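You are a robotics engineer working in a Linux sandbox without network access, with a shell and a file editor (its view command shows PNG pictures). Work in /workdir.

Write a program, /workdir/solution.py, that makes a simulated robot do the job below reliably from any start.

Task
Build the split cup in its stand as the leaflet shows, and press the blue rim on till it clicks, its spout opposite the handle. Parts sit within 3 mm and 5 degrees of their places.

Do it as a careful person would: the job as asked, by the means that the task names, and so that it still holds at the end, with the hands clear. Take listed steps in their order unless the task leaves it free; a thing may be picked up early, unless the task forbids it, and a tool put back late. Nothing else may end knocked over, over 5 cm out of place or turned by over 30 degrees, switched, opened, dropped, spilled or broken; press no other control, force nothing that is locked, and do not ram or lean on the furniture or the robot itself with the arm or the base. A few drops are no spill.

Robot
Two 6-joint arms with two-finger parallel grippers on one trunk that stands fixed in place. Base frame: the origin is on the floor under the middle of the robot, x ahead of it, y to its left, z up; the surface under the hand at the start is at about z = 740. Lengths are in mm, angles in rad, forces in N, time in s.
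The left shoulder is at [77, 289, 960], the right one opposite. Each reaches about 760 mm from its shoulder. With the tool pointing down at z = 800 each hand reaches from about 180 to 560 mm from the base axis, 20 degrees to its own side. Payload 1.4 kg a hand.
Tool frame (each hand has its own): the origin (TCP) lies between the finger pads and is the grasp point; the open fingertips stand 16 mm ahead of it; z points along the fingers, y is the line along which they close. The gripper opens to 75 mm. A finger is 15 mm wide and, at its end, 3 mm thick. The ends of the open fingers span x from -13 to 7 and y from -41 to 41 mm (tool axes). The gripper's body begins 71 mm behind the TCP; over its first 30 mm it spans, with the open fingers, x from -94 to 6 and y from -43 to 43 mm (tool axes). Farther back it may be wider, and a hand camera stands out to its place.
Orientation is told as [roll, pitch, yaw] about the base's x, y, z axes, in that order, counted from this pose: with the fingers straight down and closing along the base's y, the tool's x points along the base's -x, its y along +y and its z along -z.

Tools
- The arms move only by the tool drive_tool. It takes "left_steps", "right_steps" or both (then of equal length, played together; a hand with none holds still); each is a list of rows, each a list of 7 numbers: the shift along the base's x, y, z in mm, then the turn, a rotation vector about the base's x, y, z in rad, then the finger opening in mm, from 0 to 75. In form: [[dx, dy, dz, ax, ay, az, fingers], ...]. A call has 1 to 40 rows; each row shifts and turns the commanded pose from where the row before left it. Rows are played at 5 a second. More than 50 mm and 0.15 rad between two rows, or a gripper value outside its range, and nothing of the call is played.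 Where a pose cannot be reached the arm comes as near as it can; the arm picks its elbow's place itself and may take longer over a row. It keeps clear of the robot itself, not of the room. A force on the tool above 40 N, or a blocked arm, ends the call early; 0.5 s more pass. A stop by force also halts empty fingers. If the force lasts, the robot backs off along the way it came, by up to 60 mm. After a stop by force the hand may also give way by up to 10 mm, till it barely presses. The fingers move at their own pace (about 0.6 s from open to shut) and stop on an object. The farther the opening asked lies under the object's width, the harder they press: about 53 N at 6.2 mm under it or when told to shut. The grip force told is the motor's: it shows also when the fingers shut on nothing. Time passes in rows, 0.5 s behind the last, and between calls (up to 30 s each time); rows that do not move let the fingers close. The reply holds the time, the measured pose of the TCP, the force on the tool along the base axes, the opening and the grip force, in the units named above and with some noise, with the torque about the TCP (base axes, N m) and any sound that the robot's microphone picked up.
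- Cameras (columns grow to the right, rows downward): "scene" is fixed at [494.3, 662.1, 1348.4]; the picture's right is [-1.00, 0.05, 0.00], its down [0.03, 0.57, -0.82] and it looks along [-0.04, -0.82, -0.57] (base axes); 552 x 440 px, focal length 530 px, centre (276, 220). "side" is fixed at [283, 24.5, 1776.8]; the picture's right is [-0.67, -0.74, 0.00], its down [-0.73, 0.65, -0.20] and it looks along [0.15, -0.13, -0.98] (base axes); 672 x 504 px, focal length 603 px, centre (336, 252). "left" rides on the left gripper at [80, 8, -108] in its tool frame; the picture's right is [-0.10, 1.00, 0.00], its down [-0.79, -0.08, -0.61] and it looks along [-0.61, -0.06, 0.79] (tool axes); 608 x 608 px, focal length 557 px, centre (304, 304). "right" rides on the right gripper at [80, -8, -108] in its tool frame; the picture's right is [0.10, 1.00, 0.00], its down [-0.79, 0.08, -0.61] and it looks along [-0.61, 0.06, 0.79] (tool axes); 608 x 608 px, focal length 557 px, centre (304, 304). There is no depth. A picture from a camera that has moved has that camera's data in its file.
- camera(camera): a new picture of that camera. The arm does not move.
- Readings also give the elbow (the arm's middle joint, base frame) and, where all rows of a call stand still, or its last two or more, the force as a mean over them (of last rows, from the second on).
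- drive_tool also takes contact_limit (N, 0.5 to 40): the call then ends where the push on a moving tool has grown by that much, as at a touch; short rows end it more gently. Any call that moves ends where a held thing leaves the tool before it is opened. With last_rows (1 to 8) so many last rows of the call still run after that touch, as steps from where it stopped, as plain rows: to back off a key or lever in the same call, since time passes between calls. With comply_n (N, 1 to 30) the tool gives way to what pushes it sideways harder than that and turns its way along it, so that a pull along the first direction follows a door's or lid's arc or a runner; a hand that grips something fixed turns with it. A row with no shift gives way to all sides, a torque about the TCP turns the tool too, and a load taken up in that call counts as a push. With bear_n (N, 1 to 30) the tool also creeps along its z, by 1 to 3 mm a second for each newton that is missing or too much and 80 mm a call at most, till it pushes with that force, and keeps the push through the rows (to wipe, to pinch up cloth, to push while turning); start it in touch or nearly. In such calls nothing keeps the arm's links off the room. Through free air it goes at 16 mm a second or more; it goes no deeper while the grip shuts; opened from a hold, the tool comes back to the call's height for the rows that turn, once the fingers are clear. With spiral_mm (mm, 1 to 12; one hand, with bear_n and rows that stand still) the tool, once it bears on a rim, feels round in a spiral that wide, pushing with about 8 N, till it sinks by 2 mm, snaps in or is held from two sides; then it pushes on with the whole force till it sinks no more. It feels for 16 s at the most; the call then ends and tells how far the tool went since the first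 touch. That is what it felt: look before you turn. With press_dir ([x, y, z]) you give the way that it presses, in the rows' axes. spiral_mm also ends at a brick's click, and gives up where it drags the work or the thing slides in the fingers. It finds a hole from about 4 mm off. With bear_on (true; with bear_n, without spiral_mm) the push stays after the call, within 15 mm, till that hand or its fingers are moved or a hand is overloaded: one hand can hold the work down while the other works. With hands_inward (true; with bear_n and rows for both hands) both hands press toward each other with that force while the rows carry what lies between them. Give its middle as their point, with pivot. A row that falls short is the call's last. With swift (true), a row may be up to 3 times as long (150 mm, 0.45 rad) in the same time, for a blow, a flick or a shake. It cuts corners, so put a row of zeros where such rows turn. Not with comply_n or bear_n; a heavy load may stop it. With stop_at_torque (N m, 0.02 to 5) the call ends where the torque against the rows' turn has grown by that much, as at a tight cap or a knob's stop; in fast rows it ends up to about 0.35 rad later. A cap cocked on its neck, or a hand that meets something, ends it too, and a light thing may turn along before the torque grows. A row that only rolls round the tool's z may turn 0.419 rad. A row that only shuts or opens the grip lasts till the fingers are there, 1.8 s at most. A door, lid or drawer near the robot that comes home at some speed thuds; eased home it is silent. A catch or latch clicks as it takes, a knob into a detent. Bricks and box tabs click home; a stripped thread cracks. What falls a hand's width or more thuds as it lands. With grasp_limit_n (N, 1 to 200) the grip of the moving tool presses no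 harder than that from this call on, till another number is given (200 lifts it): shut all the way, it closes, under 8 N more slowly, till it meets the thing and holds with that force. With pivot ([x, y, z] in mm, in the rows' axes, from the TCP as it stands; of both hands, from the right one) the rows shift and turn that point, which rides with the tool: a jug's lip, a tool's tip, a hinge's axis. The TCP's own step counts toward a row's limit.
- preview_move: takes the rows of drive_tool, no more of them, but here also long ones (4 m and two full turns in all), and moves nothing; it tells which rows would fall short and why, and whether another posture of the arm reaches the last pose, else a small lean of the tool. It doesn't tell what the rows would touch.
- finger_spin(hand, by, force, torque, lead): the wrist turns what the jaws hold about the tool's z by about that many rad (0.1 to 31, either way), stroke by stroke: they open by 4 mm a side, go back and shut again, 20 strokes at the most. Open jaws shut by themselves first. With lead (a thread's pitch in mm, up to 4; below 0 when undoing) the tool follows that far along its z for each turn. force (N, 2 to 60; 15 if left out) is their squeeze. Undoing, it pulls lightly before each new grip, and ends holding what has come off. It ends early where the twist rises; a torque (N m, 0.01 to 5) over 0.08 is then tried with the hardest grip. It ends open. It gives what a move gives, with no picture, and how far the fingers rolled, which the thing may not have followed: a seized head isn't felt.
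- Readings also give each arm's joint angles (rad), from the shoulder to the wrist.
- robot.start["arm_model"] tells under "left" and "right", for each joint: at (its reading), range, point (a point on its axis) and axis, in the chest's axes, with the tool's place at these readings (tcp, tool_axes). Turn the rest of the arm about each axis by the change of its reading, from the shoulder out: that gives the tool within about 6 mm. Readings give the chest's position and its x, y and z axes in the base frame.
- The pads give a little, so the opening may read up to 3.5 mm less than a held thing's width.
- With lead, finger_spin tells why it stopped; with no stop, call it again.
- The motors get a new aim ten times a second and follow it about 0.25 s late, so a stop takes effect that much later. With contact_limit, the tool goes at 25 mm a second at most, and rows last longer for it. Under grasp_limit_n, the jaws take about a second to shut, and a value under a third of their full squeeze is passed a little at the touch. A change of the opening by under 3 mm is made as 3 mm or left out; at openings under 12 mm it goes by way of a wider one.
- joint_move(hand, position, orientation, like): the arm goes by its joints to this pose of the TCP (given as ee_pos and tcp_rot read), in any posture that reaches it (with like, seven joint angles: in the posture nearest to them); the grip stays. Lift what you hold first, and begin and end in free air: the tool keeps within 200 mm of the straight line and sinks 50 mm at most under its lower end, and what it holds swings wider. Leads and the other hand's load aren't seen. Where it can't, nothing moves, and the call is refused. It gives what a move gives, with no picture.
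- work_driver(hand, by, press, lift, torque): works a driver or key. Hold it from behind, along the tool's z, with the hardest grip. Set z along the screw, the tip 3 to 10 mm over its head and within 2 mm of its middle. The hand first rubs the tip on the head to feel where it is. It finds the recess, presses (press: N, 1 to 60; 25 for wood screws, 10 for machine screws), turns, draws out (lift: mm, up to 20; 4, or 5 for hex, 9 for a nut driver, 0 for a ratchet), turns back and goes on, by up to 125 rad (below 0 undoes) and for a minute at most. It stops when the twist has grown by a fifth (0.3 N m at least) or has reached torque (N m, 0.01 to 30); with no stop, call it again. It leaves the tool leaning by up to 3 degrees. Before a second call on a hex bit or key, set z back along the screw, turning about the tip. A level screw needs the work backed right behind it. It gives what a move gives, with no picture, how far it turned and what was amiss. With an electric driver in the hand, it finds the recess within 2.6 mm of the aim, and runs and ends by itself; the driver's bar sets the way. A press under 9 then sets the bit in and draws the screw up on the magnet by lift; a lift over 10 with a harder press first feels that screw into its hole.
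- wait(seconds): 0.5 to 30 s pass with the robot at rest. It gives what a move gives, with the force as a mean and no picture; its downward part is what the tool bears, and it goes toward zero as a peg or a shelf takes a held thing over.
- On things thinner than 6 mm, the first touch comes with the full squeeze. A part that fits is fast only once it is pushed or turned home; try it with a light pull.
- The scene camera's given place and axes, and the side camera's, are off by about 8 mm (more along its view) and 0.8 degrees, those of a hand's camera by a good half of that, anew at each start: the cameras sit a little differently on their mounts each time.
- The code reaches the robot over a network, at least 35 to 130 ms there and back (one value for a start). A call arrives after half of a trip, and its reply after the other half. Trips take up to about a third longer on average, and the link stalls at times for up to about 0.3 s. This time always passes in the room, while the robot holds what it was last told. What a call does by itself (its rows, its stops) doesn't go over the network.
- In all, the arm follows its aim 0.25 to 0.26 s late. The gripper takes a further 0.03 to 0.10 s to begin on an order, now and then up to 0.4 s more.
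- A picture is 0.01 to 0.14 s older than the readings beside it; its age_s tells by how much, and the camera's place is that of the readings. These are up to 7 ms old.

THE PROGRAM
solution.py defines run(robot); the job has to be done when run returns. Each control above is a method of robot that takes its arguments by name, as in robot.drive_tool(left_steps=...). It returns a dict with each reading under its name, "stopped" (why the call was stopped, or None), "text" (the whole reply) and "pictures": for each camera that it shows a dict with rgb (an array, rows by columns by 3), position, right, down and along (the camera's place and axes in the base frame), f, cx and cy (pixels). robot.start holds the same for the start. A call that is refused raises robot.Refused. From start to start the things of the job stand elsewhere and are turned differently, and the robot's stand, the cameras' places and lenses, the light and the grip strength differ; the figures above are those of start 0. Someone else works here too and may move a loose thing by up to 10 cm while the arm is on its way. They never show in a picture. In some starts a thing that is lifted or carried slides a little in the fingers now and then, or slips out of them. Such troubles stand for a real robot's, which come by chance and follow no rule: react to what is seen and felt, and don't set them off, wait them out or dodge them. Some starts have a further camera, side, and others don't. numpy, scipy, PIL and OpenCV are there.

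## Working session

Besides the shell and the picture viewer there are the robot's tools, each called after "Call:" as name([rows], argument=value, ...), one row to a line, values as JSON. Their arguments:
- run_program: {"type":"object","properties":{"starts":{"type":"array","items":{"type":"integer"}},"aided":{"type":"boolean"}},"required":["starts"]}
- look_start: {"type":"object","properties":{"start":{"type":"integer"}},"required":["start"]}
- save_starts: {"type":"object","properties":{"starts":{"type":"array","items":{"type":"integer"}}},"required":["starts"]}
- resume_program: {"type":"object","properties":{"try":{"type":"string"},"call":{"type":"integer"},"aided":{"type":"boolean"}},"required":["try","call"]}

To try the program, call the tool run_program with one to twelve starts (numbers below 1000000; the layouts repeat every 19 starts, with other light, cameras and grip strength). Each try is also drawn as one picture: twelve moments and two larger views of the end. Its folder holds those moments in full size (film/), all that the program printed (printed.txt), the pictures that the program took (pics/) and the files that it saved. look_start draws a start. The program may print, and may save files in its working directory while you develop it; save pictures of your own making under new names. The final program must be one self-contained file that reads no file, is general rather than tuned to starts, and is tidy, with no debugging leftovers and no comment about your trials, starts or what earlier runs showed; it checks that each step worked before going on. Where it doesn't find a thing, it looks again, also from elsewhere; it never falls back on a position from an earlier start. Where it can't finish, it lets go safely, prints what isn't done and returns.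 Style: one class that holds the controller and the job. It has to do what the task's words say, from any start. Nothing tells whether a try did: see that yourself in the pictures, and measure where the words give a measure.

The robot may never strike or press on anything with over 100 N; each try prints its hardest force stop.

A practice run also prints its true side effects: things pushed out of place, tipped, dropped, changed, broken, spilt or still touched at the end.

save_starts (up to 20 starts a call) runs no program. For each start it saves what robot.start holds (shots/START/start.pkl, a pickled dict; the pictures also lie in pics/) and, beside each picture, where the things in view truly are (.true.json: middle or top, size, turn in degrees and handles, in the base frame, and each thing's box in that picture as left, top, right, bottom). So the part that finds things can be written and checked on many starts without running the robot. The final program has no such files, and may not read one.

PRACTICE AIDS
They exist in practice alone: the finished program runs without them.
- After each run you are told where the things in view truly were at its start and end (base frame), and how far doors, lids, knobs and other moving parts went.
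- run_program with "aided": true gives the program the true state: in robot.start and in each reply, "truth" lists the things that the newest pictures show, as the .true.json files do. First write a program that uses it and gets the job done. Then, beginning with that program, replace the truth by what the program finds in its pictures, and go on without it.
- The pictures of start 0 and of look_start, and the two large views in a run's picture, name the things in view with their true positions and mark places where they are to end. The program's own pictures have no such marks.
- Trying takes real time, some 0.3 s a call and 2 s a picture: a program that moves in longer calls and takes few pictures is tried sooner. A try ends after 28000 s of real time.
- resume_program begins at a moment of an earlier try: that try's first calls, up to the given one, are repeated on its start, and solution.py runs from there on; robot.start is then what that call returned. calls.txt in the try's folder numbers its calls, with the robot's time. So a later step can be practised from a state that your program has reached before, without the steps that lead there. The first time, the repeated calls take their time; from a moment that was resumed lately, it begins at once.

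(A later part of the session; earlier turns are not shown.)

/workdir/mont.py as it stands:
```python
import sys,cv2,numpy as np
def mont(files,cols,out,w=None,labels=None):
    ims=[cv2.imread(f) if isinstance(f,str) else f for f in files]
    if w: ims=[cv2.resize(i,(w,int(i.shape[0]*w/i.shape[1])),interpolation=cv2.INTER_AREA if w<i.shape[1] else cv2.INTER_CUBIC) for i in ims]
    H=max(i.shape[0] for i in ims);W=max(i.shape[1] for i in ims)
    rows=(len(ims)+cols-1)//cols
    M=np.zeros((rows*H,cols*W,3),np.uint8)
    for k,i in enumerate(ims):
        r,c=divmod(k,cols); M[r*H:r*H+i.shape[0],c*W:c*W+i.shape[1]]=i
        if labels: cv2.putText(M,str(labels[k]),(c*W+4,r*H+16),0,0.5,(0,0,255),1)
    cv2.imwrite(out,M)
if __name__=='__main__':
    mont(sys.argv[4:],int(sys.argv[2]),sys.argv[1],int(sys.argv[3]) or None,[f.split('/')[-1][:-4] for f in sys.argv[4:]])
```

```bash
cd /workdir && cat src/c_arm.py && cat vis.py && cat dev.py
```

```text
# ---------------------------------------------------------------- the arms

SIDES = {"left": 1, "right": -1}
OTHER = {"left": "right", "right": "left"}
SHOULDER = np.array([60.0, 300.0, 960.0])
SHOULDER_OFFSET, UPPER_ARM, FOREARM, WRIST_LINK = 20.0, 264.0, np.array([245.0, 0, 60.0]), 74.0
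WRIST_TO_TOOL = pose((166.3, 0, -44), np.array([[0, 0, 1], [0, 1, 0], [-1, 0, 0]]))
JOINT_LOW = np.array([-1.7, -1.2, 0.50, -1.50, -1.50, -2.03])
JOINT_HIGH = np.array([1.7, 2.0, 2.75, 1.50, 1.50, 2.03])
FRICTION_LAG = np.array([0.004, 0.020, 0.014, 0.011, 0.011, 0.007])  # how far a moving joint trails its command
LEAST_STEP = np.array([0.002, 0.006, 0.007, 0.004, 0.004, 0.004])  # how far it slips once it breaks free
STIFFNESS = np.array([80.0, 70.0, 80.0, 20.0, 10.0, 10.0]) * 1000  # N mm per rad


def hinge(axis, angles, offset):
    """A stack of poses that shift by an offset and then turn about a coordinate axis."""
    result = np.tile(pose(offset), np.shape(angles) + (1, 1))
    a, b = (axis + 1) % 3, (axis + 2) % 3
    result[..., a, a] = result[..., b, b] = np.cos(angles)
    result[..., b, a] = np.sin(angles)
    result[..., a, b] = -np.sin(angles)
    return result


def links(hand, joints):
    """The frames of an arm's six links and of its tool."""
    q = np.moveaxis(np.asarray(joints, float), -1, 0)
    return list(itertools.accumulate([
        hinge(2, q[0], SHOULDER * (1, SIDES[hand], 1)), hinge(1, q[1], SHOULDER_OFFSET * X),
        hinge(1, q[2] - np.pi / 2, UPPER_ARM * Z), hinge(1, q[3], FOREARM), hinge(2, q[4], WRIST_LINK * X),
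        hinge(0, q[5], (0, 0, 0)), WRIST_TO_TOOL], np.matmul))


def tool_at(hand, joints):
    return links(hand, joints)[-1]


def joints_for(hand, tools):
    """Joint angles, elbow up, for one tool pose or a stack. Out of reach the elbow is straight."""
    wrist = tools @ inverse(WRIST_TO_TOOL)
    x, y, z = np.moveaxis(wrist[..., :3, 3] - SHOULDER * (1, SIDES[hand], 1), -1, 0)
    swing = np.arctan2(y, x)
    axes = hinge(2, -swing, (0, 0, 0)) @ wrist
    pitch = np.arctan2(-axes[..., 2, 0], axes[..., 0, 0])
    out, up = np.hypot(x, y) - SHOULDER_OFFSET - WRIST_LINK * np.cos(pitch), z + WRIST_LINK * np.sin(pitch)
    forearm = np.linalg.norm(FOREARM)
    bend = np.arccos(np.clip((out ** 2 + up ** 2 - UPPER_ARM ** 2 - forearm ** 2) / (2 * UPPER_ARM * forearm), -1, 1))
    shoulder = np.arctan2(out, up) - np.arctan2(forearm * np.sin(bend), UPPER_ARM + forearm * np.cos(bend))
    elbow = bend + np.arctan2(FOREARM[2], FOREARM[0])
    return np.stack([swing, shoulder, elbow, pitch - shoulder - elbow + np.pi / 2,
                     np.arcsin(np.clip(axes[..., 1, 0], -1, 1)), np.arctan2(-axes[..., 1, 2], axes[..., 1, 1])], -1)


def slack(joints):
    """How far the joints are from their nearest limit."""
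    return np.minimum(joints - JOINT_LOW, JOINT_HIGH - joints).min(-1)


def tool_jacobian(hand, joints):
    """The tool's twist for each joint."""
    frames = links(hand, joints)
    back = inverse(frames[-1])
    return np.transpose([adjoint(back @ frame)[:, 3 + axis] for frame, axis in zip(frames, (2, 1, 1, 1, 2, 0))])


def camera_mount(hand):
    along = unit((-0.609, -0.060 * SIDES[hand], 0.791))
    down = unit(np.cross(along, (-0.098 * SIDES[hand], 0.995, 0)))
    return pose((80, 8 * SIDES[hand], -108), np.c_[np.cross(down, along), down, along])


def hand_points(opening):
    """Points on the fingers' ends, and on the rest of the gripper, camera and wrist, in the tool frame."""
    sections = np.array(FINGER, float)
    fingers = []
    for z in (16, 13, 7, 0, -8, -18, -30, -46, -57):
        back, front, inner, outer = (np.interp(z, sections[:, 0], column) for column in sections.T[1:])
        fingers += [(x, side * (opening / 2 + y), z) for x in np.linspace(back, front, 2 + int((front - back) / 22))
                    for y in (inner, outer) for side in (-1, 1)]
    fingers = np.array(fingers)
    body = list(itertools.product((-94, -44, 6), (-43, 0, 43), (-66, -90)))
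    camera = list(itertools.product((66, 94), (-20, 20), (-102, -130))) + [(30, 0, -112), (50, 0, -112)]
    wrist = [oval(radius, radius, z, 8) - 44 * X for radius, z in ((30, -120), (42, -150), (42, -200))]
    return fingers[fingers[:, 2] > -20], np.concatenate([fingers[fingers[:, 2] <= -20], body, camera, *wrist])


def arm_points(hand, joints, opening):
    """Points on the hand and along the arm, for one posture or a stack."""
    frames = links(hand, joints)
    sleeve = [(x, y, z + x * FOREARM[2] / FOREARM[0]) for x in np.linspace(0, 275, 7) for y in (-40, 40)
              for z in (-35, 35)]
    motor = list(itertools.product((35, 100), (-35, 35), (45, 92)))
    return np.concatenate([carry(frames[-1], np.concatenate(hand_points(opening))), carry(frames[2], sleeve),
                           carry(frames[3], motor)], -2)


# ---------------------------------------------------------------- ways to hold the parts

PAD = np.array([0.0, 0.0, 9.0])  # the middle of the fingers' rounded ends, in the tool frame


def pinches(point, closing, inward, leans, width, opening, merit=0.0, centred=0.0):
    """Grips with the pads on a point, the fingers leaning by some degrees about the line on which they close.

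    With centred, the fingers' cross section that far behind the point is centred on it.
    """
    result = []
    for side, lean in itertools.product((-1, 1), np.radians(leans)):
        y = side * unit(closing)
        across = np.cross(y, inward)
        axes = turn(-lean * y) @ np.c_[across, y, inward]
        aside = centred * (np.tan(np.radians(43) - lean) - np.tan(lean)) / 2
        result.append({"tool": pose(point + aside * across - axes @ PAD, axes), "width": width, "opening": opening,
                       "merit": merit - 0.25 * (lean - 0.35) ** 2})
    return result


def round_pinches(a, b, z, degrees, **options):
    return [grip for t in np.radians(degrees) for grip in
            pinches(np.array([a * np.cos(t), b * np.sin(t), z]), (b * np.cos(t), a * np.sin(t), 0), -Z, **options)]


def cup_grips():
    wall = {"leans": range(-10, 51, 10), "centred": 12}
    return (round_pinches(65, 53, 70, (0, 180), width=4, opening=24, **wall)
            + round_pinches(65, 53, 70, (-16, 16, 164, 196), width=4, opening=18, merit=-0.04, **wall)
            + round_pinches(65, 50.2, 70, (90,), width=10, opening=28, merit=-0.08, **wall))


def rim_grips():
    return round_pinches(66, 54, 9, range(-216, 37, 12), leans=range(-10, 51, 10), width=12, opening=28, centred=3)


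def handle_grips():
    grips = []
    for side in (-1, 1):
        grips += pinches(np.array([2 * side, 3.5, 29.3]), Z, -side * X, range(0, 46, 15), 13.4, 30, centred=5)
        for z in (4, -14):
            grips += pinches(np.array([2 * side, -16.8, z]), Y, -side * X, range(-30, 51, 10), 13.3, 28)
    for z in (-24, 29):
        grips += pinches(np.array([0, -13.0, z]), X, -Y, range(-30, 61, 15), 16, 34, merit=-0.05)
    return grips


GRIPS = {"cup": cup_grips(), "rim": rim_grips(), "handle": handle_grips(),
         **dict.fromkeys(DIVIDERS, pinches(88 * Z, X, -Z, range(0, 66, 5), 2.4, 18))}
import cv2
import numpy as np
from scipy.spatial.transform import Rotation as Rot


# ---------------------------------------------------------------- rigid poses

def turn(vector):
    return cv2.Rodrigues(np.asarray(vector, float))[0]


def rotvec(rotation):
    return Rot.from_matrix(rotation).as_rotvec()


def pose(place=(0, 0, 0), rotation=None):
    result = np.eye(4)
    result[:3, 3] = place
    if rotation is not None:
        result[:3, :3] = rotation
    return result


def flat_pose(x, y, z, yaw):
    return pose((x, y, z), turn((0, 0, yaw)))


def inverse(frame):
    return pose(-frame[:3, :3].T @ frame[:3, 3], frame[:3, :3].T)


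def carry(frame, points):
    return np.asarray(points, float) @ frame[:3, :3].T + frame[:3, 3]


def twist(step):
    """The pose of a small step: a shift, then a rotation vector."""
    return pose(step[:3], turn(step[3:]))


def untwist(frame):
    return np.r_[frame[:3, 3], rotvec(frame[:3, :3])]


def yaw_of(frame):
    return np.arctan2(frame[1, 0], frame[0, 0])


def wrap(angle):
    return (angle + np.pi) % (2 * np.pi) - np.pi


def unit(vectors):
    vectors = np.asarray(vectors, float)
    return vectors / (np.linalg.norm(vectors, axis=-1, keepdims=True) + 1e-12)


# ---------------------------------------------------------------- shapes

def loft(rings, tube=False, weight=1.0, creases=1.0):
    """A solid skinned over anticlockwise rings: its triangles, and its edges with the normals on both sides."""
    rings = np.asarray(rings, float)
    low = rings if tube else rings[:-1]
    high = np.roll(rings, -1, 0) if tube else rings[1:]
    low2, high2 = np.roll(low, -1, 1), np.roll(high, -1, 1)
    normal = unit(np.cross(high2 - low, high - low2))
    faces = [np.stack(corners, 2).reshape(-1, 3, 3) for corners in ((low, low2, high2), (low, high2, high))]
    if tube:
        before, after = np.roll(normal, 1, 0), normal
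    else:
        ends = []
        for ring in (rings[0][::-1], rings[-1]):
            middle = np.broadcast_to(ring.mean(0), ring.shape)
            faces.append(np.stack([middle, ring, np.roll(ring, -1, 0)], 1))
            ends.append(np.broadcast_to(unit(np.cross(ring, np.roll(ring, -1, 0)).sum(0)), (1,) + ring.shape))
        before, after = np.concatenate([ends[0], normal]), np.concatenate([normal, ends[1]])
    edges = np.concatenate([np.stack([rings, np.roll(rings, -1, 1), before, after], 2).reshape(-1, 4, 3),
                            np.stack([low, high, normal, np.roll(normal, 1, 1)], 2).reshape(-1, 4, 3)])
    return {"faces": np.concatenate(faces), "edges": edges,
            "weights": np.tile([weight, weight * creases], (len(edges), 1))}


def oval(a, b, z, count=48):
    angle = np.arange(count) * 2 * np.pi / count
    return np.c_[a * np.cos(angle), b * np.sin(angle), np.full(count, float(z))]


def oblong(x0, x1, y0, y1, z):
    return [(x0, y0, z), (x1, y0, z), (x1, y1, z), (x0, y1, z)]


def block(x0, x1, y0, y1, z0, z1, **options):
    return loft([oblong(x0, x1, y0, y1, z0), oblong(x0, x1, y0, y1, z1)], **options)


def join(*solids, colour=None):
    return {"colour": colour, **{key: np.concatenate([solid[key] for solid in solids])
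                                 for key in ("faces", "edges", "weights")}}


def project(view, points):
    """Pixels of points given in the camera's frame."""
    return points[..., :2] / np.maximum(points[..., 2:], 1.0) * view["f"] + view["centre"]


def hidden(points, faces, slack=0.6):
    """Which points lie behind a triangle, all in the camera's frame."""
    sides = np.cross(np.roll(faces, -1, 1), np.roll(faces, -2, 1))
    volume = np.einsum("ij,ij->i", faces[:, 0], sides[:, 0])
    front = volume < -1e-3
    if not front.any() or not len(points):
        return np.zeros(len(points), bool)
    share = (sides[front] / volume[front, None, None]) @ points.T
    return ((share.min(1) > 0) & (share.sum(1) > 1 + slack / np.linalg.norm(points, axis=1))).any(0)


def outline(view, solid, frame, others=(), spacing=6.0):
    """Samples of the visible edges of a solid whose pose in the camera's frame is given."""
    edges = solid["edges"]
    sight = inverse(frame)[:3, 3] - edges[:, 0]
    facing = np.einsum("ijk,ik->ij", edges[:, 2:], sight) > 0
    sharp = np.einsum("ij,ij->i", edges[:, 2], edges[:, 3]) < 0.85
    weight = np.where(facing[:, 0] != facing[:, 1], solid["weights"][:, 0],
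                      solid["weights"][:, 1] * (facing.all(1) & sharp))
    ends = carry(frame, edges[:, :2])
    pixels = project(view, ends)
    length = np.minimum(np.linalg.norm(pixels[:, 1] - pixels[:, 0], axis=1), 900) / spacing
    length *= (weight > 0) & (ends[:, :, 2].max(1) > 30)
    total = np.cumsum(length)
    marks = np.arange(0.5, total[-1])
    index = np.searchsorted(total, marks)
    share = ((total[index] - marks) / length[index])[:, None]
    points = edges[index, 0] * share + edges[index, 1] * (1 - share)
    seen = carry(frame, points)
    column, row = project(view, seen).round().astype(int).T
    height, width = view["free"].shape
    keep = (seen[:, 2] > 30) & (column > 2) & (column < width - 3) & (row > 2) & (row < height - 3)
    keep[keep] = view["free"][row[keep], column[keep]]
    for other, place in ((solid, frame), *others):
        keep[keep] = ~hidden(seen[keep], carry(place, other["faces"]))
    index = index[keep]
    return {"points": points[keep], "along": unit(edges[index, 1] - edges[index, 0]), "weight": weight[index],
            "outward": edges[index, 2:].sum(1) * (facing[:, :1] != facing[:, 1:])[index], "colour": solid.get("colour"),
            "index": index, "share": share[keep]}


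def slopes(view, samples, frame):
    """Pixels and image normals of edge samples, and how they move along these with a twist of the solid."""
    seen = carry(frame, samples["points"])
    pixels = project(view, seen)
    tangent = unit(project(view, carry(frame, samples["points"] + 0.1 * samples["along"])) - pixels)
    normal = np.c_[-tangent[:, 1], tangent[:, 0]]
    pull = np.c_[normal, -(normal * seen[:, :2]).sum(1) / seen[:, 2]] * view["f"] / seen[:, 2:] @ frame[:3, :3]
    sign = np.where((pull * samples["outward"]).sum(1) < 0, -1, 1)[:, None]
    return pixels, normal * sign, np.c_[pull, np.cross(samples["points"], pull)] * sign


def steps_near(view, samples, pixels, normal, reach):
    """Offsets and strengths (0 to 1) of the colour steps along each normal."""
    offsets = np.arange(-reach - 2, reach + 3, dtype=float)
    profile = 0
    for aside in (-1.5, 0, 1.5):
        grid = (pixels + aside * normal[:, ::-1] * (1, -1))[:, None] + normal[:, None] * offsets[:, None]
        profile = profile + cv2.remap(view["tone"], grid.astype(np.float32), None, cv2.INTER_LINEAR,
                                      borderMode=cv2.BORDER_REPLICATE) / 3
    rise = np.linalg.norm(profile[:, 2:] - profile[:, :-2], axis=2)
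    left, middle, right = rise[:, :-2], rise[:, 1:-1], rise[:, 2:]
    peak = (middle > left) & (middle >= right)
    place = offsets[2:-2] + peak * 0.5 * (right - left) / np.maximum(2 * middle - left - right, 1e-6)
    floor = np.maximum(0.25 * cv2.dilate(middle, np.ones((1, 9))), 0.05 * (profile[:, 2:-2, 0] + 40))
    strength = peak * middle ** 2 / (middle ** 2 + floor ** 2)
    if samples["colour"]:
        grid = (pixels[:, None] + normal[:, None] * offsets[:, None]).astype(np.float32)
        member = cv2.remap(colour_map(view, samples["colour"]), grid, None, cv2.INTER_LINEAR)
        gate = member[:, :-4] * (1 - COLOURS[samples["colour"]][-1] * member[:, 4:])
        strength *= np.where(samples["outward"].any(1)[:, None], np.sqrt(gate), 1)
    return place, strength


def match(place, strength, at, spread):
    """Where each sample is drawn to, and how surely."""
    odds = strength ** 2 * np.exp(-0.5 * ((place - at[:, None]) / spread) ** 2)
    total = odds.sum(1)
    return (odds * place).sum(1) / (total + 1e-9), total / (total + 0.15)


def make_view(picture, white=None):
    rgb = np.asarray(picture["rgb"])
    tone = cv2.GaussianBlur((rgb / (white_of(rgb) if white is None else white)).astype(np.float32), (0, 0), 0.7)
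    light = tone.mean(2)
    axes = Rot.from_matrix(np.c_[picture["right"], picture["down"], picture["along"]]).as_matrix()
    return {"rgb": rgb, "f": picture["f"], "centre": np.array([picture["cx"], picture["cy"]]) - 0.5,
            "tone": np.dstack([light, tone[..., 0] - tone[..., 1], 1.5 * (tone[..., 2] - light)]),
            "hsv": cv2.cvtColor(tone / np.float32(np.percentile(tone.max(2), 80)), cv2.COLOR_RGB2HSV),
            "free": np.ones(light.shape, bool), "eye": pose(picture["position"], axes)}


COLOURS = {  # hue and its half width, range of saturation, range of brightness, how much an edge must leave the colour
    "yellow": (49, 16, 0.66, 2, 0.1, 9, 0.6),
    "teal": (170, 42, 0.20, 2, 0.05, 9, 0.6),
    "pink": (346, 26, 0.28, 2, 0.08, 9, 0.6),
    "blue": (222, 24, 0.22, 2, 0.04, 9, 0.6),
    "wood": (35, 14, 0.30, 0.80, 0.1, 9, 0.6),
    "black": (0, 999, -1, 0.30, -1, 0.62, 0.6),
    "grey": (0, 999, -1, 0.33, 0.2, 9, 0.0),
}


def colour_map(view, colour):
    """How well each pixel has a named colour, from 0 to 1."""
    if colour not in view:
        hue, width, pale, vivid, dark, bright, _ = COLOURS[colour]
        h, s, v = np.moveaxis(view["hsv"], 2, 0)
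        view[colour] = np.clip(0.5 + np.minimum.reduce([
            (width - np.abs((h - hue + 180) % 360 - 180)) / 10, (s - pale) / 0.12, (vivid - s) / 0.12,
            (v - dark) / 0.06, (bright - v) / 0.25]), 0, 1).astype(np.float32)
    return view[colour]


def white_of(rgb):
    """The colour cast of a picture: the colour of its palest large areas, scaled to a mean of one."""
    pixels = cv2.resize(np.asarray(rgb), (96, 96), interpolation=cv2.INTER_AREA).reshape(-1, 3).astype(float)
    pixels = pixels[(pixels.min(1) > 35) & (pixels.max(1) < 245)]
    warmth = pixels[:, 0] / pixels[:, 2]
    low, high = np.percentile(warmth, (8, 35))
    white = pixels[(warmth >= low) & (warmth <= high)].mean(0)
    return white / white.mean()


def edge_maps(view, blur):
    """Edge strength for eight directions, spread over so many pixels."""
    tone = cv2.GaussianBlur(view["tone"], (0, 0), 0.8)
    dx, dy = cv2.Sobel(tone, -1, 1, 0) / 4, cv2.Sobel(tone, -1, 0, 1) / 4
    xx, yy, xy = (dx * dx).sum(2), (dy * dy).sum(2), (dx * dy).sum(2)
    power = np.hypot(xx - yy, 2 * xy) / (tone[..., 0] + 40) ** 2
    strength = power / (power + 0.07 ** 2) * view["free"]
    angle = np.arctan2(2 * xy, xx - yy)
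    disc = cv2.getStructuringElement(cv2.MORPH_ELLIPSE, (2 * int(blur) + 1,) * 2)
    maps = []
    for k in range(8):
        layer = cv2.dilate((strength * np.exp(5 * (np.cos(angle - k * np.pi / 4) - 1))).astype(np.float32), disc)
        layer = np.where(view["free"], cv2.GaussianBlur(layer, (0, 0), 0.6 * blur), 0.2)
        maps.append(np.pad(layer, 1, constant_values=0.2))
    return np.array(maps, np.float32)


def scores(view, maps, samples, frames):
    """How well edge samples lie on the picture's edges for each of many poses in the camera's frame."""
    result = []
    for part in np.array_split(frames, 1 + len(frames) // 2000):
        axes = part[:, :3, :3].transpose(0, 2, 1).astype(np.float32)
        seen = samples["points"].astype(np.float32) @ axes + part[:, None, :3, 3].astype(np.float32)
        pixels = project(view, seen)
        tangent = project(view, seen + samples["along"].astype(np.float32) @ axes) - pixels
        layer = np.rint(np.arctan2(tangent[..., 0], -tangent[..., 1]) * 8 / np.pi).astype(int) % 8
        column = np.clip(pixels[..., 0] + 1.5, 0, maps.shape[2] - 1).astype(int)
        row = np.clip(pixels[..., 1] + 1.5, 0, maps.shape[1] - 1).astype(int)
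        result.append(maps[layer, row, column] @ samples["weight"] / (samples["weight"].sum() + 1e-9))
    return np.concatenate(result)


def fit(view, solid, frame, spread, others=(), reaches=(12, 6, 4)):
    """Pull a solid's pose in the camera's frame onto the picture's edges."""
    first = frame
    prior = np.diag(1 / np.asarray(spread, float) ** 2)
    for reach in reaches:
        samples = outline(view, solid, frame, others)
        if len(samples["weight"]) < 10:
            return first, 0.0, np.zeros((6, 6))
        pixels, normal, jacobian = slopes(view, samples, frame)
        place, strength = steps_near(view, samples, pixels, normal, reach)
        offset, step = untwist(inverse(first) @ frame), np.zeros(6)
        for width in np.geomspace(reach / 2.5, max(reach / 6, 0.8), 8):
            target, sure = match(place, strength, jacobian @ step, width)
            weighted = jacobian.T * sure * samples["weight"] / (4 * width ** 2)
            step = np.linalg.solve(weighted @ jacobian + prior, weighted @ target - prior @ offset)
        frame = frame @ twist(step)
    return frame, np.average(sure, weights=samples["weight"]), weighted @ jacobian
from vis import *
import pickle
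from mont import mont
np.set_printoptions(precision=3,suppress=True,linewidth=200)
def draw(view,items,scale=1,crop=None):
    im=cv2.resize(view['rgb'][...,::-1].copy(),None,fx=scale,fy=scale,interpolation=cv2.INTER_CUBIC)
    allp=[]
    for k,(s,T) in enumerate(items):
        o=outline(view,s,T,[x for j,x in enumerate(items) if j!=k],spacing=5/scale)
        for p in (project(view,carry(T,o['points']))+.5)*scale-.5:
            allp.append(p); cv2.circle(im,(int(p[0]*16),int(p[1]*16)),12,[(0,0,255),(0,255,0),(255,0,255)][k%3],-1,cv2.LINE_AA,4)
    if crop and allp:
        a=np.array(allp); lo=np.maximum(a.min(0)-20,0).astype(int); hi=(a.max(0)+20).astype(int); im=im[lo[1]:hi[1],lo[0]:hi[0]]
    return im
def coarse(view,solid,T,rng=0.12,yaws=np.arange(-.12,.13,.03),others=()):
    maps=edge_maps(view,3); s=outline(view,solid,T,others,spacing=14)
    g=np.arange(-rng,rng,0.008); d=T[2,3]
    F=np.array([pose((a*d,b*d,0))@pose(T[:3,3]*k)@T@flat_pose(0,0,0,y) for a in g for b in g for y in yaws for k in(-.03,0,.03)])
    sc=scores(view,maps,s,F); return F[sc.argmax()],sc.max()
def shapefit(build,P,free,views,Ts,its=8,reach=5,verbose=True):
    for it in range(its):
        n=len(free)+6*len(views); Js=[];pl=[];st=[];W=[]
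        for i,(v,T) in enumerate(zip(views,Ts)):
            if i==0 or 'arg' in v: A_=v.get('arg',()); S=build(P,*A_); D=[build({**P,k:P[k]+.01},*A_)['edges'][:,:2]-S['edges'][:,:2] for k in free]
            o=outline(v,S,T,spacing=2.5); px,nm,J=slopes(v,o,T); a,b=steps_near(v,o,px,nm,reach)
            JJ=np.zeros((len(J),n)); JJ[:,len(free)+6*i:len(free)+6*i+6]=J
            for k,d in enumerate(D): JJ[:,k]=((d[o['index'],0]*o['share']+d[o['index'],1]*(1-o['share']))*J[:,:3]).sum(1)*100
            Js.append(JJ);pl.append(a);st.append(b);W.append(o['weight'])
        J=np.concatenate(Js);pl=np.concatenate(pl);st=np.concatenate(st);W=np.concatenate(W); x=np.zeros(n)
        w=max(0.8,reach/2.5*0.75**it)
        for _ in range(5):
            t,s=match(pl,st,J@x,w); A=J.T*s*W; x=np.linalg.solve(A@J+np.eye(n)*1.0,A@t)
        for k,key in enumerate(free): P[key]+=x[k]
        for i in range(len(Ts)): Ts[i]=Ts[i]@twist(x[len(free)+6*i:len(free)+6*i+6])
    if verbose: print('sure',s.mean(),{k:round(float(v),2) for k,v in P.items()})
    return P
```

```bash
cd /workdir && cat solution.py && cat base.py && cat mont.py && head -40 list.txt
```

```text
import numpy as np, pickle, time
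from scipy.spatial.transform import Rotation as Rot
np.set_printoptions(precision=3,suppress=True,linewidth=200)
R0=np.diag([-1.,1,-1])
T0=np.array([[0,0,1.],[0,1,0],[-1,0,0]])
SIDE={'left':1,'right':-1}
def rpy(r,p,y): return Rot.from_euler('xyz',[r,p,y]).as_matrix()@R0
def rx(a): c,s=np.cos(a),np.sin(a); return np.array([[1,0,0],[0,c,-s],[0,s,c]])
def ry(a): c,s=np.cos(a),np.sin(a); return np.array([[c,0,s],[0,1,0],[-s,0,c]])
def rz(a): c,s=np.cos(a),np.sin(a); return np.array([[c,-s,0],[s,c,0],[0,0,1]])
LO=np.array([-2.5,-1.536,0.24,-1.536,-1.536,-2.059]); HI=np.array([2.5,2.059,3.054,1.536,1.536,2.059])
def fk(h,q):
    R=rz(q[0]); p=np.array([60,300*SIDE[h],960.])+R@[20,0,0]
    R=R@ry(q[1]); p=p+R@[0,0,264]
    R=R@ry(q[2]-np.pi/2); p=p+R@[245,0,60]
    R=R@ry(q[3]); p=p+R@[74,0,0]
    R=R@rz(q[4])@rx(q[5]); p=p+R@[166.3,0,-44]
    return p,R@T0
def ik(h,p,R):
    W=np.array(p)-166.3*R[:,2]-44*R[:,0]-[60,300*SIDE[h],960]
    t=np.arctan2(W[1],W[0]); M=rz(-t)@R@T0.T
    psi=np.arcsin(np.clip(M[1,0],-1,1)); phi=np.arctan2(-M[2,0],M[0,0]); rho=np.arctan2(-M[1,2],M[1,1])
    a=np.hypot(W[0],W[1])-20-74*np.cos(phi); b=W[2]+74*np.sin(phi)
    L=np.hypot(245,60); c=(a*a+b*b-264**2-L*L)/(2*264*L)
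    if abs(c)>1: return None
    e=np.arccos(c); q2=np.arctan2(a,b)-np.arctan2(L*np.sin(e),264+L*c); q3=e+np.arctan2(60,245)
    return np.array([t,q2,q3,phi-q2-q3+np.pi/2,psi,rho])
def margin(h,p,R):
    q=ik(h,p,R)
    return -1 if q is None else min(np.min(q-LO-[0,0,.2,0,0,0]),np.min(HI-q))
def joints(h,r):
    a=r[h+'_joint angles']; s=SIDE[h]
    return np.array([-s*a[0],a[1],a[3],a[4],s*(a[5]-np.pi/2),-s*a[6]])
def camtool(h):
    s=SIDE[h]; c=np.array([80,8*s,-108.]); al=np.array([-0.61,-0.061*s,0.79]); al/=np.linalg.norm(al)
    r=np.array([-0.0995*s,0.995,0]); r-=al*(r@al); r/=np.linalg.norm(r)
    return c,np.c_[r,np.cross(al,r),al]
GP=np.array([(0,41,16),(0,-41,16),(100,25,-108),(100,-25,-108),(80,0,-85)]+[(x,y,z) for x in(-94,6) for y in(-55,55) for z in(-71,-170)])
def lookpose(h,tgt,dist,az,el,px=(0,-0.2),zmin=0):
    """camera at dist from tgt, looking with azimuth az and el below level; target at px (tan units)"""
    c,C=camtool(h); v=C@[px[0],px[1],1]; v/=np.linalg.norm(v)
    d=np.array([np.cos(az)*np.cos(el),np.sin(az)*np.cos(el),-np.sin(el)])
    A=Rot.align_vectors([d],[v])[0].as_matrix(); best=None
    for a in np.arange(0,6.28,0.05):
        R=Rot.from_rotvec(d*a).as_matrix()@A; p=np.array(tgt)-d*dist-R@c
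        m=min(margin(h,p,R),0.2)
        if m>0.02 and (GP@R.T+p)[:,2].min()>zmin:
            sc=m-0.1*abs(ik(h,p,R)[5])
            if best is None or sc>best[0]: best=(sc,p,R)
    return best and best[1:]
class B:
    def __init__(s,robot):
        s.r=robot; s.last=robot.start; s.cmd={}; s.g={}; s.log=[]; s.zmin=0
        for h in('left','right'):
            s.cmd[h]=s.pose(h); s.g[h]=75
    def pose(s,h):
        return np.array(s.last[h+'_ee_pos'],float), rpy(*s.last[h+'_tcp_rot'])
    def play(s,h,poses,hold=0,**k):
        p,R=s.cmd[h]; rows=[]
        for a,A in poses:
            rows.append([float(x) for x in list(a-p)+list(Rot.from_matrix(A@R.T).as_rotvec())+[s.g[h]]]); p,R=a,A
        rows+=[[0]*6+[s.g[h]]]*hold
        for i in range(0,len(rows),40):
            s.last=s.r.drive_tool(**{h+'_steps':rows[i:i+40]},**k)
            if s.last['stopped']: s.save(); raise Exception(s.last['stopped'])
        s.cmd[h]=(p,R)
        q,Q=s.pose(h)
        print(h,'go',np.round(p,1),'err',np.round(q-p,1),np.round(Rot.from_matrix(Q@R.T).as_rotvec(),3),'dq',joints(h,s.last)-ik(h,p,R),'F',s.last[h+'_contact_force'],'w',s.last[h+'_gripper_width'],s.last['stopped'],'t',s.last['time'])
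        return s.last
    def go(s,h,p,R=None,g=None,step=35,**k):
        p0,Ra=s.cmd[h]; R=Ra if R is None else R
        if g is not None: s.g[h]=g
        d=np.array(p,float)-p0; w=Rot.from_matrix(R@Ra.T).as_rotvec()
        n=int(max(1,np.ceil(np.linalg.norm(d)/step),np.ceil(np.linalg.norm(w)/0.13)))
        return s.play(h,[(p0+d*i/n,Rot.from_rotvec(w*i/n).as_matrix()@Ra) for i in range(1,n+1)],**k)
    def jgo(s,h,p,R,**k):
        a=ik(h,*s.cmd[h]); b=ik(h,p,R)
        for n in range(1,200):
            P=[fk(h,a+(b-a)*i/n) for i in range(n+1)]
            if all(np.linalg.norm(P[i+1][0]-P[i][0])<40 and Rot.from_matrix(P[i+1][1]@P[i][1].T).magnitude()<.14 for i in range(n)): break
        return s.play(h,P[1:],**k)
    def pic(s,c):
        r=s.r.camera(camera=c); s.log.append((c,r['pictures'][c],{k:v for k,v in s.last.items() if k!='pictures'},r.get('truth'))); return r
    def look(s,h,tgt,dist,az,el,px=(0,-0.2)):
        x=lookpose(h,tgt,dist,np.radians(az),np.radians(el),px,s.zmin)
        if x is None: print('no pose',h,tgt,dist,az,el); return
        a=ik(h,*s.cmd[h]); b=ik(h,*x)
        low=min((GP@R.T+p)[:,2].min() for p,R in [fk(h,a+(b-a)*t) for t in np.linspace(0,1,20)])
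        if low<s.zmin: s.jgo(h,*fk(h,(a+b)/2-[0,(s.zmin-low+15)/400,0,0,0,0]))
        s.jgo(h,*x,hold=1); s.pic(h)
    def save(s): pickle.dump(s.log,open('log.pkl','wb'))
def run(robot):
    b=B(robot); h='right'
    p,R=np.array([420,-80,900.]),rpy(0,-.3,0.3)
    b.jgo(h,[330,-100,950],R); b.go(h,[350,-80,775],g=0,hold=3); q0=ik(h,*b.cmd[h]); D=[]
    def rec():
        D.append((b.last['time'],ik(h,*b.cmd[h]),ik(h,*b.pose(h)),b.last[h+'_contact_force'],b.last[h+'_ft_torque']))
    rng=np.random.default_rng(0)
    for i in range(25): b.play(h,[fk(h,q0+rng.uniform(-1,1,6)*[.01,.02,.02,.02,.02,.02])]); rec()
    b.pic(h)
    for z in list(range(765,650,-8)):
        b.go(h,[350,-80,z],R,hold=2); rec()
        if b.last[h+'_contact_force'][2]>24: break
    b.pic(h); print(b.last['text'])
    b.go(h,[350,-80,790],R); rec()
    pickle.dump(D,open('D.pkl','wb')); b.save()
    print(' '*3000)
import numpy as np, pickle, time
from scipy.spatial.transform import Rotation as Rot
np.set_printoptions(precision=3,suppress=True,linewidth=200)
R0=np.diag([-1.,1,-1])
T0=np.array([[0,0,1.],[0,1,0],[-1,0,0]])
SIDE={'left':1,'right':-1}
def rpy(r,p,y): return Rot.from_euler('xyz',[r,p,y]).as_matrix()@R0
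def rx(a): c,s=np.cos(a),np.sin(a); return np.array([[1,0,0],[0,c,-s],[0,s,c]])
def ry(a): c,s=np.cos(a),np.sin(a); return np.array([[c,0,s],[0,1,0],[-s,0,c]])
def rz(a): c,s=np.cos(a),np.sin(a); return np.array([[c,-s,0],[s,c,0],[0,0,1]])
LO=np.array([-2.5,-1.536,0.24,-1.536,-1.536,-2.059]); HI=np.array([2.5,2.059,3.054,1.536,1.536,2.059])
def fk(h,q):
    R=rz(q[0]); p=np.array([60,300*SIDE[h],960.])+R@[20,0,0]
    R=R@ry(q[1]); p=p+R@[0,0,264]
    R=R@ry(q[2]-np.pi/2); p=p+R@[245,0,60]
    R=R@ry(q[3]); p=p+R@[74,0,0]
    R=R@rz(q[4])@rx(q[5]); p=p+R@[166.3,0,-44]
    return p,R@T0
def ik(h,p,R):
    W=np.array(p)-166.3*R[:,2]-44*R[:,0]-[60,300*SIDE[h],960]
    t=np.arctan2(W[1],W[0]); M=rz(-t)@R@T0.T
    psi=np.arcsin(np.clip(M[1,0],-1,1)); phi=np.arctan2(-M[2,0],M[0,0]); rho=np.arctan2(-M[1,2],M[1,1])
    a=np.hypot(W[0],W[1])-20-74*np.cos(phi); b=W[2]+74*np.sin(phi)
    L=np.hypot(245,60); c=(a*a+b*b-264**2-L*L)/(2*264*L)
    if abs(c)>1: return None
    e=np.arccos(c); q2=np.arctan2(a,b)-np.arctan2(L*np.sin(e),264+L*c); q3=e+np.arctan2(60,245)
    return np.array([t,q2,q3,phi-q2-q3+np.pi/2,psi,rho])
def margin(h,p,R):
    q=ik(h,p,R)
    return -1 if q is None else min(np.min(q-LO-[0,0,.2,0,0,0]),np.min(HI-q))
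def joints(h,r):
    a=r[h+'_joint angles']; s=SIDE[h]
    return np.array([-s*a[0],a[1],a[3],a[4],s*(a[5]-np.pi/2),-s*a[6]])
def camtool(h):
    s=SIDE[h]; c=np.array([80,8*s,-108.]); al=np.array([-0.61,-0.061*s,0.79]); al/=np.linalg.norm(al)
    r=np.array([-0.0995*s,0.995,0]); r-=al*(r@al); r/=np.linalg.norm(r)
    return c,np.c_[r,np.cross(al,r),al]
GP=np.array([(0,41,16),(0,-41,16),(100,25,-108),(100,-25,-108),(80,0,-85)]+[(x,y,z) for x in(-94,6) for y in(-55,55) for z in(-71,-170)])
def lookpose(h,tgt,dist,az,el,px=(0,-0.2),zmin=0):
    """camera at dist from tgt, looking with azimuth az and el below level; target at px (tan units)"""
    c,C=camtool(h); v=C@[px[0],px[1],1]; v/=np.linalg.norm(v)
    d=np.array([np.cos(az)*np.cos(el),np.sin(az)*np.cos(el),-np.sin(el)])
    A=Rot.align_vectors([d],[v])[0].as_matrix(); best=None
    for a in np.arange(0,6.28,0.05):
        R=Rot.from_rotvec(d*a).as_matrix()@A; p=np.array(tgt)-d*dist-R@c
        m=min(margin(h,p,R),0.2)
        if m>0.02 and (GP@R.T+p)[:,2].min()>zmin:
            sc=m-0.1*abs(ik(h,p,R)[5])
            if best is None or sc>best[0]: best=(sc,p,R)
    return best and best[1:]
class B:
    def __init__(s,robot):
        s.r=robot; s.last=robot.start; s.cmd={}; s.g={}; s.log=[]; s.zmin=0
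        for h in('left','right'):
            s.cmd[h]=s.pose(h); s.g[h]=75
    def pose(s,h):
        return np.array(s.last[h+'_ee_pos'],float), rpy(*s.last[h+'_tcp_rot'])
    def play(s,h,poses,hold=0,**k):
        p,R=s.cmd[h]; rows=[]
        for a,A in poses:
            rows.append([float(x) for x in list(a-p)+list(Rot.from_matrix(A@R.T).as_rotvec())+[s.g[h]]]); p,R=a,A
        rows+=[[0]*6+[s.g[h]]]*hold
        for i in range(0,len(rows),40):
            s.last=s.r.drive_tool(**{h+'_steps':rows[i:i+40]},**k)
            if s.last['stopped']: s.save(); raise Exception(s.last['stopped'])
        s.cmd[h]=(p,R)
        q,Q=s.pose(h)
        print(h,'go',np.round(p,1),'err',np.round(q-p,1),np.round(Rot.from_matrix(Q@R.T).as_rotvec(),3),'dq',joints(h,s.last)-ik(h,p,R),'F',s.last[h+'_contact_force'],'w',s.last[h+'_gripper_width'],s.last['stopped'],'t',s.last['time'])
        return s.last
    def go(s,h,p,R=None,g=None,step=35,**k):
        p0,Ra=s.cmd[h]; R=Ra if R is None else R
        if g is not None: s.g[h]=g
        d=np.array(p,float)-p0; w=Rot.from_matrix(R@Ra.T).as_rotvec()
        n=int(max(1,np.ceil(np.linalg.norm(d)/step),np.ceil(np.linalg.norm(w)/0.13)))
        return s.play(h,[(p0+d*i/n,Rot.from_rotvec(w*i/n).as_matrix()@Ra) for i in range(1,n+1)],**k)
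    def jgo(s,h,p,R,**k):
        a=ik(h,*s.cmd[h]); b=ik(h,p,R)
        for n in range(1,200):
            P=[fk(h,a+(b-a)*i/n) for i in range(n+1)]
            if all(np.linalg.norm(P[i+1][0]-P[i][0])<40 and Rot.from_matrix(P[i+1][1]@P[i][1].T).magnitude()<.14 for i in range(n)): break
        return s.play(h,P[1:],**k)
    def pic(s,c):
        r=s.r.camera(camera=c); s.log.append((c,r['pictures'][c],{k:v for k,v in s.last.items() if k!='pictures'},r.get('truth'))); return r
    def look(s,h,tgt,dist,az,el,px=(0,-0.2)):
        x=lookpose(h,tgt,dist,np.radians(az),np.radians(el),px,s.zmin)
        if x is None: print('no pose',h,tgt,dist,az,el); return
        a=ik(h,*s.cmd[h]); b=ik(h,*x)
        low=min((GP@R.T+p)[:,2].min() for p,R in [fk(h,a+(b-a)*t) for t in np.linspace(0,1,20)])
        if low<s.zmin: s.jgo(h,*fk(h,(a+b)/2-[0,(s.zmin-low+15)/400,0,0,0,0]))
        s.jgo(h,*x,hold=1); s.pic(h)
    def save(s): pickle.dump(s.log,open('log.pkl','wb'))
import sys,cv2,numpy as np
def mont(files,cols,out,w=None,labels=None):
    ims=[cv2.imread(f) if isinstance(f,str) else f for f in files]
    if w: ims=[cv2.resize(i,(w,int(i.shape[0]*w/i.shape[1])),interpolation=cv2.INTER_AREA if w<i.shape[1] else cv2.INTER_CUBIC) for i in ims]
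    H=max(i.shape[0] for i in ims);W=max(i.shape[1] for i in ims)
    rows=(len(ims)+cols-1)//cols
    M=np.zeros((rows*H,cols*W,3),np.uint8)
    for k,i in enumerate(ims):
        r,c=divmod(k,cols); M[r*H:r*H+i.shape[0],c*W:c*W+i.shape[1]]=i
        if labels: cv2.putText(M,str(labels[k]),(c*W+4,r*H+16),0,0.5,(0,0,255),1)
    cv2.imwrite(out,M)
if __name__=='__main__':
    mont(sys.argv[4:],int(sys.argv[2]),sys.argv[1],int(sys.argv[3]) or None,[f.split('/')[-1][:-4] for f in sys.argv[4:]])
== 0 True [310.3, 116.8, 968.6] [255.4, -468.8, 966.0] [ 494.3  662.1 1348.4] 530.2 (440, 552, 3) 556.9 (608, 608, 3) [0.1, 0.1, 959.9]
    cup handle [554.0, 231.0, 772.0] [16.0, 47.0, 72.0] -113.0 90 [749.0, 796.0]
    cup stand [505.0, -35.0, 763.0] [170.0, 145.0, 29.0] -90.0 0 [749.0, 778.0]
    medium divider [470.0, -345.0, 801.0] [2.0, 95.0, 105.0] -90.0 0 [749.0, 854.0]
    medium divider [470.0, -185.0, 801.0] [2.0, 95.0, 105.0] -90.0 0 [749.0, 854.0]
    narrow divider [470.0, -267.0, 801.0] [2.0, 71.0, 105.0] -90.0 2 [749.0, 854.0]
    narrow divider [470.0, -227.0, 801.0] [2.0, 71.0, 105.0] -90.0 2 [749.0, 854.0]
    split cup [525.0, 148.0, 791.0] [135.0, 125.0, 85.0] 0.0 0 [749.0, 834.0]
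    split cup board [555.0, -35.0, 777.0] [820.0, 330.0, 75.0] -90.0 0 [740.0, 815.0]
    spout rim [630.0, -241.0, 765.0] [144.0, 146.0, 31.0] 0.0 0 [749.0, 780.0]
    wide divider [470.0, -305.0, 801.0] [2.0, 102.0, 105.0] -90.0 0 [749.0, 854.0]
== 1 True [263.1, 78.7, 1012.0] [247.0, -481.0, 965.6] [ 622.9  578.7 1524.8] 490.9 (440, 552, 3) 556.9 (608, 608, 3) [0.1, 0.3, 959.8]
    cup handle [417.0, 269.0, 757.0] [16.0, 47.0, 72.0] -123.0 90 [749.0, 765.0]
    cup stand [505.0, -85.0, 763.0] [170.0, 145.0, 29.0] -90.0 0 [749.0, 778.0]
    medium divider [470.0, -395.0, 801.0] [2.0, 95.0, 105.0] -90.0 0 [749.0, 854.0]
    medium divider [470.0, -235.0, 801.0] [2.0, 95.0, 105.0] -90.0 0 [749.0, 854.0]
    narrow divider [470.0, -317.0, 801.0] [2.0, 71.0, 105.0] -90.0 2 [749.0, 854.0]
    narrow divider [470.0, -277.0, 801.0] [2.0, 71.0, 105.0] -90.0 2 [749.0, 854.0]
    split cup [607.0, 126.0, 791.0] [135.0, 125.0, 85.0] 3.0 0 [749.0, 834.0]
    split cup board [555.0, -85.0, 777.0] [820.0, 330.0, 75.0] -90.0 0 [740.0, 815.0]
    spout rim [630.0, -291.0, 765.0] [144.0, 146.0, 31.0] 0.0 0 [749.0, 780.0]
    wide divider [470.0, -355.0, 801.0] [2.0, 102.0, 105.0] -90.0 0 [749.0, 854.0]
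== 2 True [312.0, 111.1, 969.3] [263.5, -459.1, 964.8] [ 747.2  408.  1566.7] 455.6 (440, 552, 3) 556.9 (608, 608, 3) [-0.1, 0.1, 960.1]
    cup handle [334.0, 157.0, 748.0] [16.0, 47.0, 72.0] 145.0 90 [740.0, 756.0]
    cup stand [505.0, 15.0, 763.0] [170.0, 145.0, 29.0] -90.0 0 [749.0, 778.0]
    medium divider [470.0, -295.0, 801.0] [2.0, 95.0, 105.0] -90.0 0 [749.0, 854.0]
    medium divider [470.0, -135.0, 801.0] [2.0, 95.0, 105.0] -90.0 0 [749.0, 854.0]
    narrow divider [470.0, -217.0, 801.0] [2.0, 71.0, 105.0] -90.0 2 [749.0, 854.0]
    narrow divider [470.0, -177.0, 801.0] [2.0, 71.0, 105.0] -90.0 2 [749.0, 854.0]
    split cup [602.0, 211.0, 791.0] [135.0, 125.0, 85.0] -110.0 0 [749.0, 834.0]
    split cup board [555.0, 15.0, 777.0] [820.0, 330.0, 75.0] -90.0 0 [740.0, 815.0]
    spout rim [630.0, -191.0, 765.0] [144.0, 146.0, 31.0] 0.0 0 [749.0, 780.0]
    wide divider [470.0, -255.0, 801.0] [2.0, 102.0, 105.0] -90.0 0 [749.0, 854.0]
== 3 True [316.9, 97.1, 969.4] [233.7, -494.4, 1001.5] [ 318.5 -602.6 1682.1] 431.3 (440, 552, 3) 556.9 (608, 608, 3) [-0.0, 0.1, 960.1]
    cup handle [487.0, 233.0, 772.0] [16.0, 47.0, 72.0] -176.0 90 [749.0, 796.0]
    cup stand [505.0, -135.0, 763.0] [170.0, 145.0, 29.0] -90.0 0 [749.0, 778.0]
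    medium divider [470.0, -445.0, 801.0] [2.0, 95.0, 105.0] -90.0 0 [749.0, 854.0]
    medium divider [470.0, -285.0, 801.0] [2.0, 95.0, 105.0] -90.0 0 [749.0, 854.0]
    narrow divider [470.0, -367.0, 801.0] [2.0, 71.0, 105.0] -90.0 2 [749.0, 854.0]
    narrow divider [470.0, -327.0, 801.0] [2.0, 71.0, 105.0] -90.0 2 [749.0, 854.0]
```

View /workdir/start0/pics/000_scene.png

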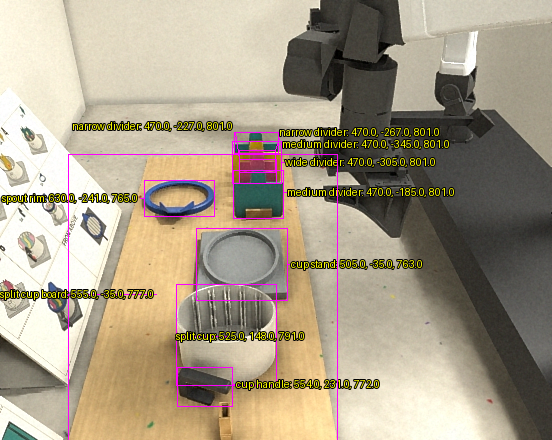

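View /workdir/start0/pics/000_side.png

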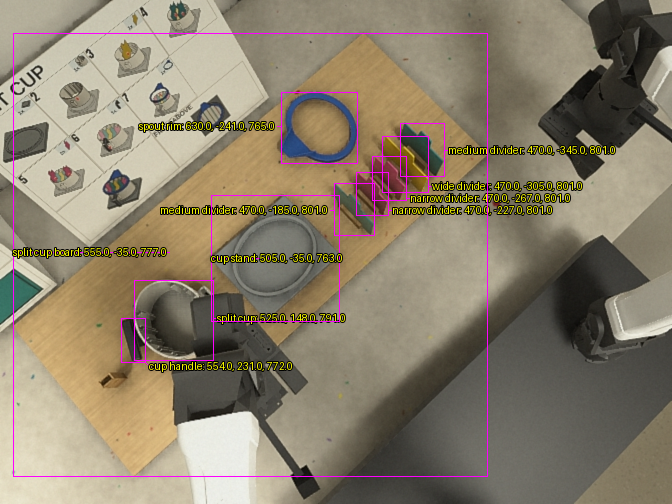

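```bash
cd /workdir && python -c "
import pickle,json,glob,numpy as np
from mont import mont
for n in range(20):
    d=pickle.load(open(f'shots/{n}/start.pkl','rb'))
    T={}
    for f in glob.glob(f'shots/{n}/pics/*.true.json'):
        j=json.load(open(f))
        if n==0 and 'scene' in f: print(str(j)[:600])
        for t in (j if isinstance(j,list) else j.get('things',[])): T[t['name']]=t
    g=lambda k:(T[k].get('middle'),T[k].get('turn')) if k in T else None
    print(n,list(d['pictures']),np.round(d['pictures']['scene']['position']),d['left_ee_pos'],d['right_ee_pos'])
ims=[]
for n in (1,4,8,11):
    d=pickle.load(open(f'shots/{n}/start.pkl','rb'))
    ims+=[d['pictures'][c]['rgb'][...,::-1].copy() for c in('left','right','scene')]
mont(ims,6,'v/a.png',300)
"; grep -E "handle|stand |split cup \[|rim" list.txt | awk '{print $1,$2,$3,$4,$5,$9,$10}' | paste - - - - | sed 's/\.0//g;s/cup //g;s/spout //'
```

```text
{'time_s': 0.0, 'things': [{'name': 'split cup', 'centre': [525.0, 148.0, 791.0], 'size': [135.0, 125.0, 85.0], 'yaw': 0.0, 'tilt': 0, 'foot_top_z': [749.0, 834.0], 'box': [176, 284, 276, 385]}, {'name': 'wide divider', 'centre': [470.0, -305.0, 801.0], 'size': [2.0, 102.0, 105.0], 'yaw': -90.0, 'tilt': 0, 'foot_top_z': [749.0, 854.0], 'box': [232, 141, 281, 183]}, {'name': 'medium divider', 'centre': [470.0, -185.0, 801.0], 'size': [2.0, 95.0, 105.0], 'yaw': -90.0, 'tilt': 0, 'foot_top_z': [749.0, 854.0], 'box': [233, 170, 283, 218]}, {'name': 'medium divider', 'centre': [470.0, -345.0, 801.0
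0 ['scene', 'right', 'left', 'side'] [ 494.  662. 1348.] [310.3, 116.8, 968.6] [255.4, -468.8, 966.0]
1 ['scene', 'right', 'left', 'side'] [ 623.  579. 1525.] [263.1, 78.7, 1012.0] [247.0, -481.0, 965.6]
2 ['scene', 'right', 'left', 'side'] [ 747.  408. 1567.] [312.0, 111.1, 969.3] [263.5, -459.1, 964.8]
3 ['scene', 'right', 'left', 'side'] [ 318. -603. 1682.] [316.9, 97.1, 969.4] [233.7, -494.4, 1001.5]
4 ['scene', 'right', 'left', 'side'] [ 571.  880. 1814.] [293.6, 161.0, 1003.7] [276.6, -440.3, 964.9]
5 ['scene', 'right', 'left', 'side'] [-128.  553. 1863.] [303.8, 131.9, 969.0] [264.2, -465.2, 964.8]
6 ['scene', 'right', 'left', 'side'] [ 235.  673. 1442.] [305.6, 132.8, 968.8] [272.3, -446.8, 966.1]
7 ['scene', 'right', 'left', 'side'] [ 813.  469. 1455.] [309.9, 118.1, 969.5] [255.1, -476.3, 966.4]
8 ['scene', 'right', 'left', 'side'] [ 698.  563. 1476.] [340.9, 198.2, 968.0] [276.0, -446.8, 966.2]
9 ['scene', 'right', 'left', 'side'] [ 308. -599. 1652.] [297.3, 155.3, 991.4] [260.8, -468.6, 965.9]
10 ['scene', 'right', 'left', 'side'] [ 592.  792. 1475.] [330.4, 216.9, 995.0] [280.0, -436.3, 966.4]
11 ['scene', 'right', 'left', 'side'] [ 306. -492. 1701.] [331.7, 213.7, 968.3] [278.1, -438.8, 966.9]
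12 ['scene', 'right', 'left', 'side'] [ 201. -702. 1528.] [311.0, 116.2, 990.0] [244.9, -486.1, 965.9]
13 ['scene', 'right', 'left', 'side'] [ 279.  684. 1438.] [262.6, 64.4, 970.7] [251.3, -478.8, 999.1]
14 ['scene', 'right', 'left', 'side'] [ 229. -577. 1638.] [263.0, 63.1, 969.8] [247.0, -478.7, 966.3]
15 ['scene', 'right', 'left', 'side'] [ 285. -616. 1639.] [311.6, 127.4, 968.3] [244.0, -486.5, 966.2]
16 ['scene', 'right', 'left', 'side'] [ 213.  814. 1661.] [268.3, 51.4, 969.1] [237.2, -490.6, 992.4]
17 ['scene', 'right', 'left', 'side'] [ 748.  580. 1483.] [306.3, 128.0, 1004.2] [247.1, -480.6, 972.3]
18 ['scene', 'right', 'left', 'side'] [ 664.  618. 1448.] [301.1, 141.6, 968.9] [257.9, -466.6, 965.9]
19 ['scene', 'right', 'left', 'side'] [ 787.  747. 1756.] [259.7, 78.6, 1006.7] [258.2, -471.7, 1011.2]
handle [554, 231, 772] -113 90	stand [505, -35, 763] -90 0	split [525, 148, 791] 0 0	rim [630, -241, 765] 0 0
handle [417, 269, 757] -123 90	stand [505, -85, 763] -90 0	split [607, 126, 791] 3 0	rim [630, -291, 765] 0 0
handle [334, 157, 748] 145 90	stand [505, 15, 763] -90 0	split [602, 211, 791] -110 0	rim [630, -191, 765] 0 0
handle [487, 233, 772] -176 90	stand [505, -135, 763] -90 0	split [522, 82, 791] 94 0	rim [630, -341, 765] 0 0
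handle [476, 370, 757] -49 90	stand [505, 15, 763] -90 0	split [549, 207, 791] 10 0	rim [616, -171, 765] -88 0
handle [471, 332, 757] -48 90	stand [505, -35, 763] -90 0	split [566, 150, 791] -2 0	rim [630, -241, 765] 0 0
handle [484, 331, 757] -25 90	stand [555, 15, 763] -90 0	split [575, 198, 791] 0 0	rim [680, -191, 765] 0 0
handle [405, 204, 757] 33 90	stand [505, -35, 763] -90 0	split [520, 172, 791] -15 0	rim [619, -260, 765] -167 0
handle [362, 182, 748] -155 90	stand [505, 65, 763] -90 0	split [603, 245, 791] -76 0	rim [627, -121, 765] 87 0
handle [415, 246, 757] 57 90	stand [505, -35, 763] -90 0	split [557, 193, 791] -160 0	rim [630, -241, 765] 0 0
handle [459, 462, 748] 64 90	stand [505, 15, 763] -90 0	split [555, 196, 791] -21 0	rim [630, -191, 765] 0 0
handle [513, 427, 757] -57 90	stand [555, 15, 763] -90 0	split [581, 228, 791] -19 0	rim [680, -191, 765] 0 0
handle [482, 212, 757] -76 90	stand [555, -85, 763] -90 0	split [645, 121, 791] -1 0	rim [680, -291, 765] 0 0
handle [565, 318, 757] -79 90	stand [555, -85, 763] -90 0	split [643, 100, 791] -11 0	rim [680, -291, 765] 0 0
handle [497, 297, 757] 104 90	stand [505, -85, 763] -90 0	split [608, 111, 791] -176 0	rim [630, -291, 765] 0 0
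handle [427, 219, 757] -126 90	stand [505, -85, 763] -90 0	split [557, 129, 791] 10 0	rim [630, -291, 765] 0 0
handle [434, 180, 757] -51 90	stand [505, -85, 763] -90 0	split [577, 96, 791] 97 0	rim [630, -291, 765] 0 0
handle [489, 255, 757] -62 90	stand [555, -85, 763] -90 0	split [623, 134, 791] -170 0	rim [680, -271, 765] -100 0
handle [432, 271, 757] -53 90	stand [505, -35, 763] -90 0	split [578, 154, 791] -100 0	rim [630, -241, 765] 0 0
handle [554, 231, 772] -113 90	stand [505, -35, 763] -90 0	split [525, 148, 791] 0 0	rim [630, -241, 765] 0 0
```

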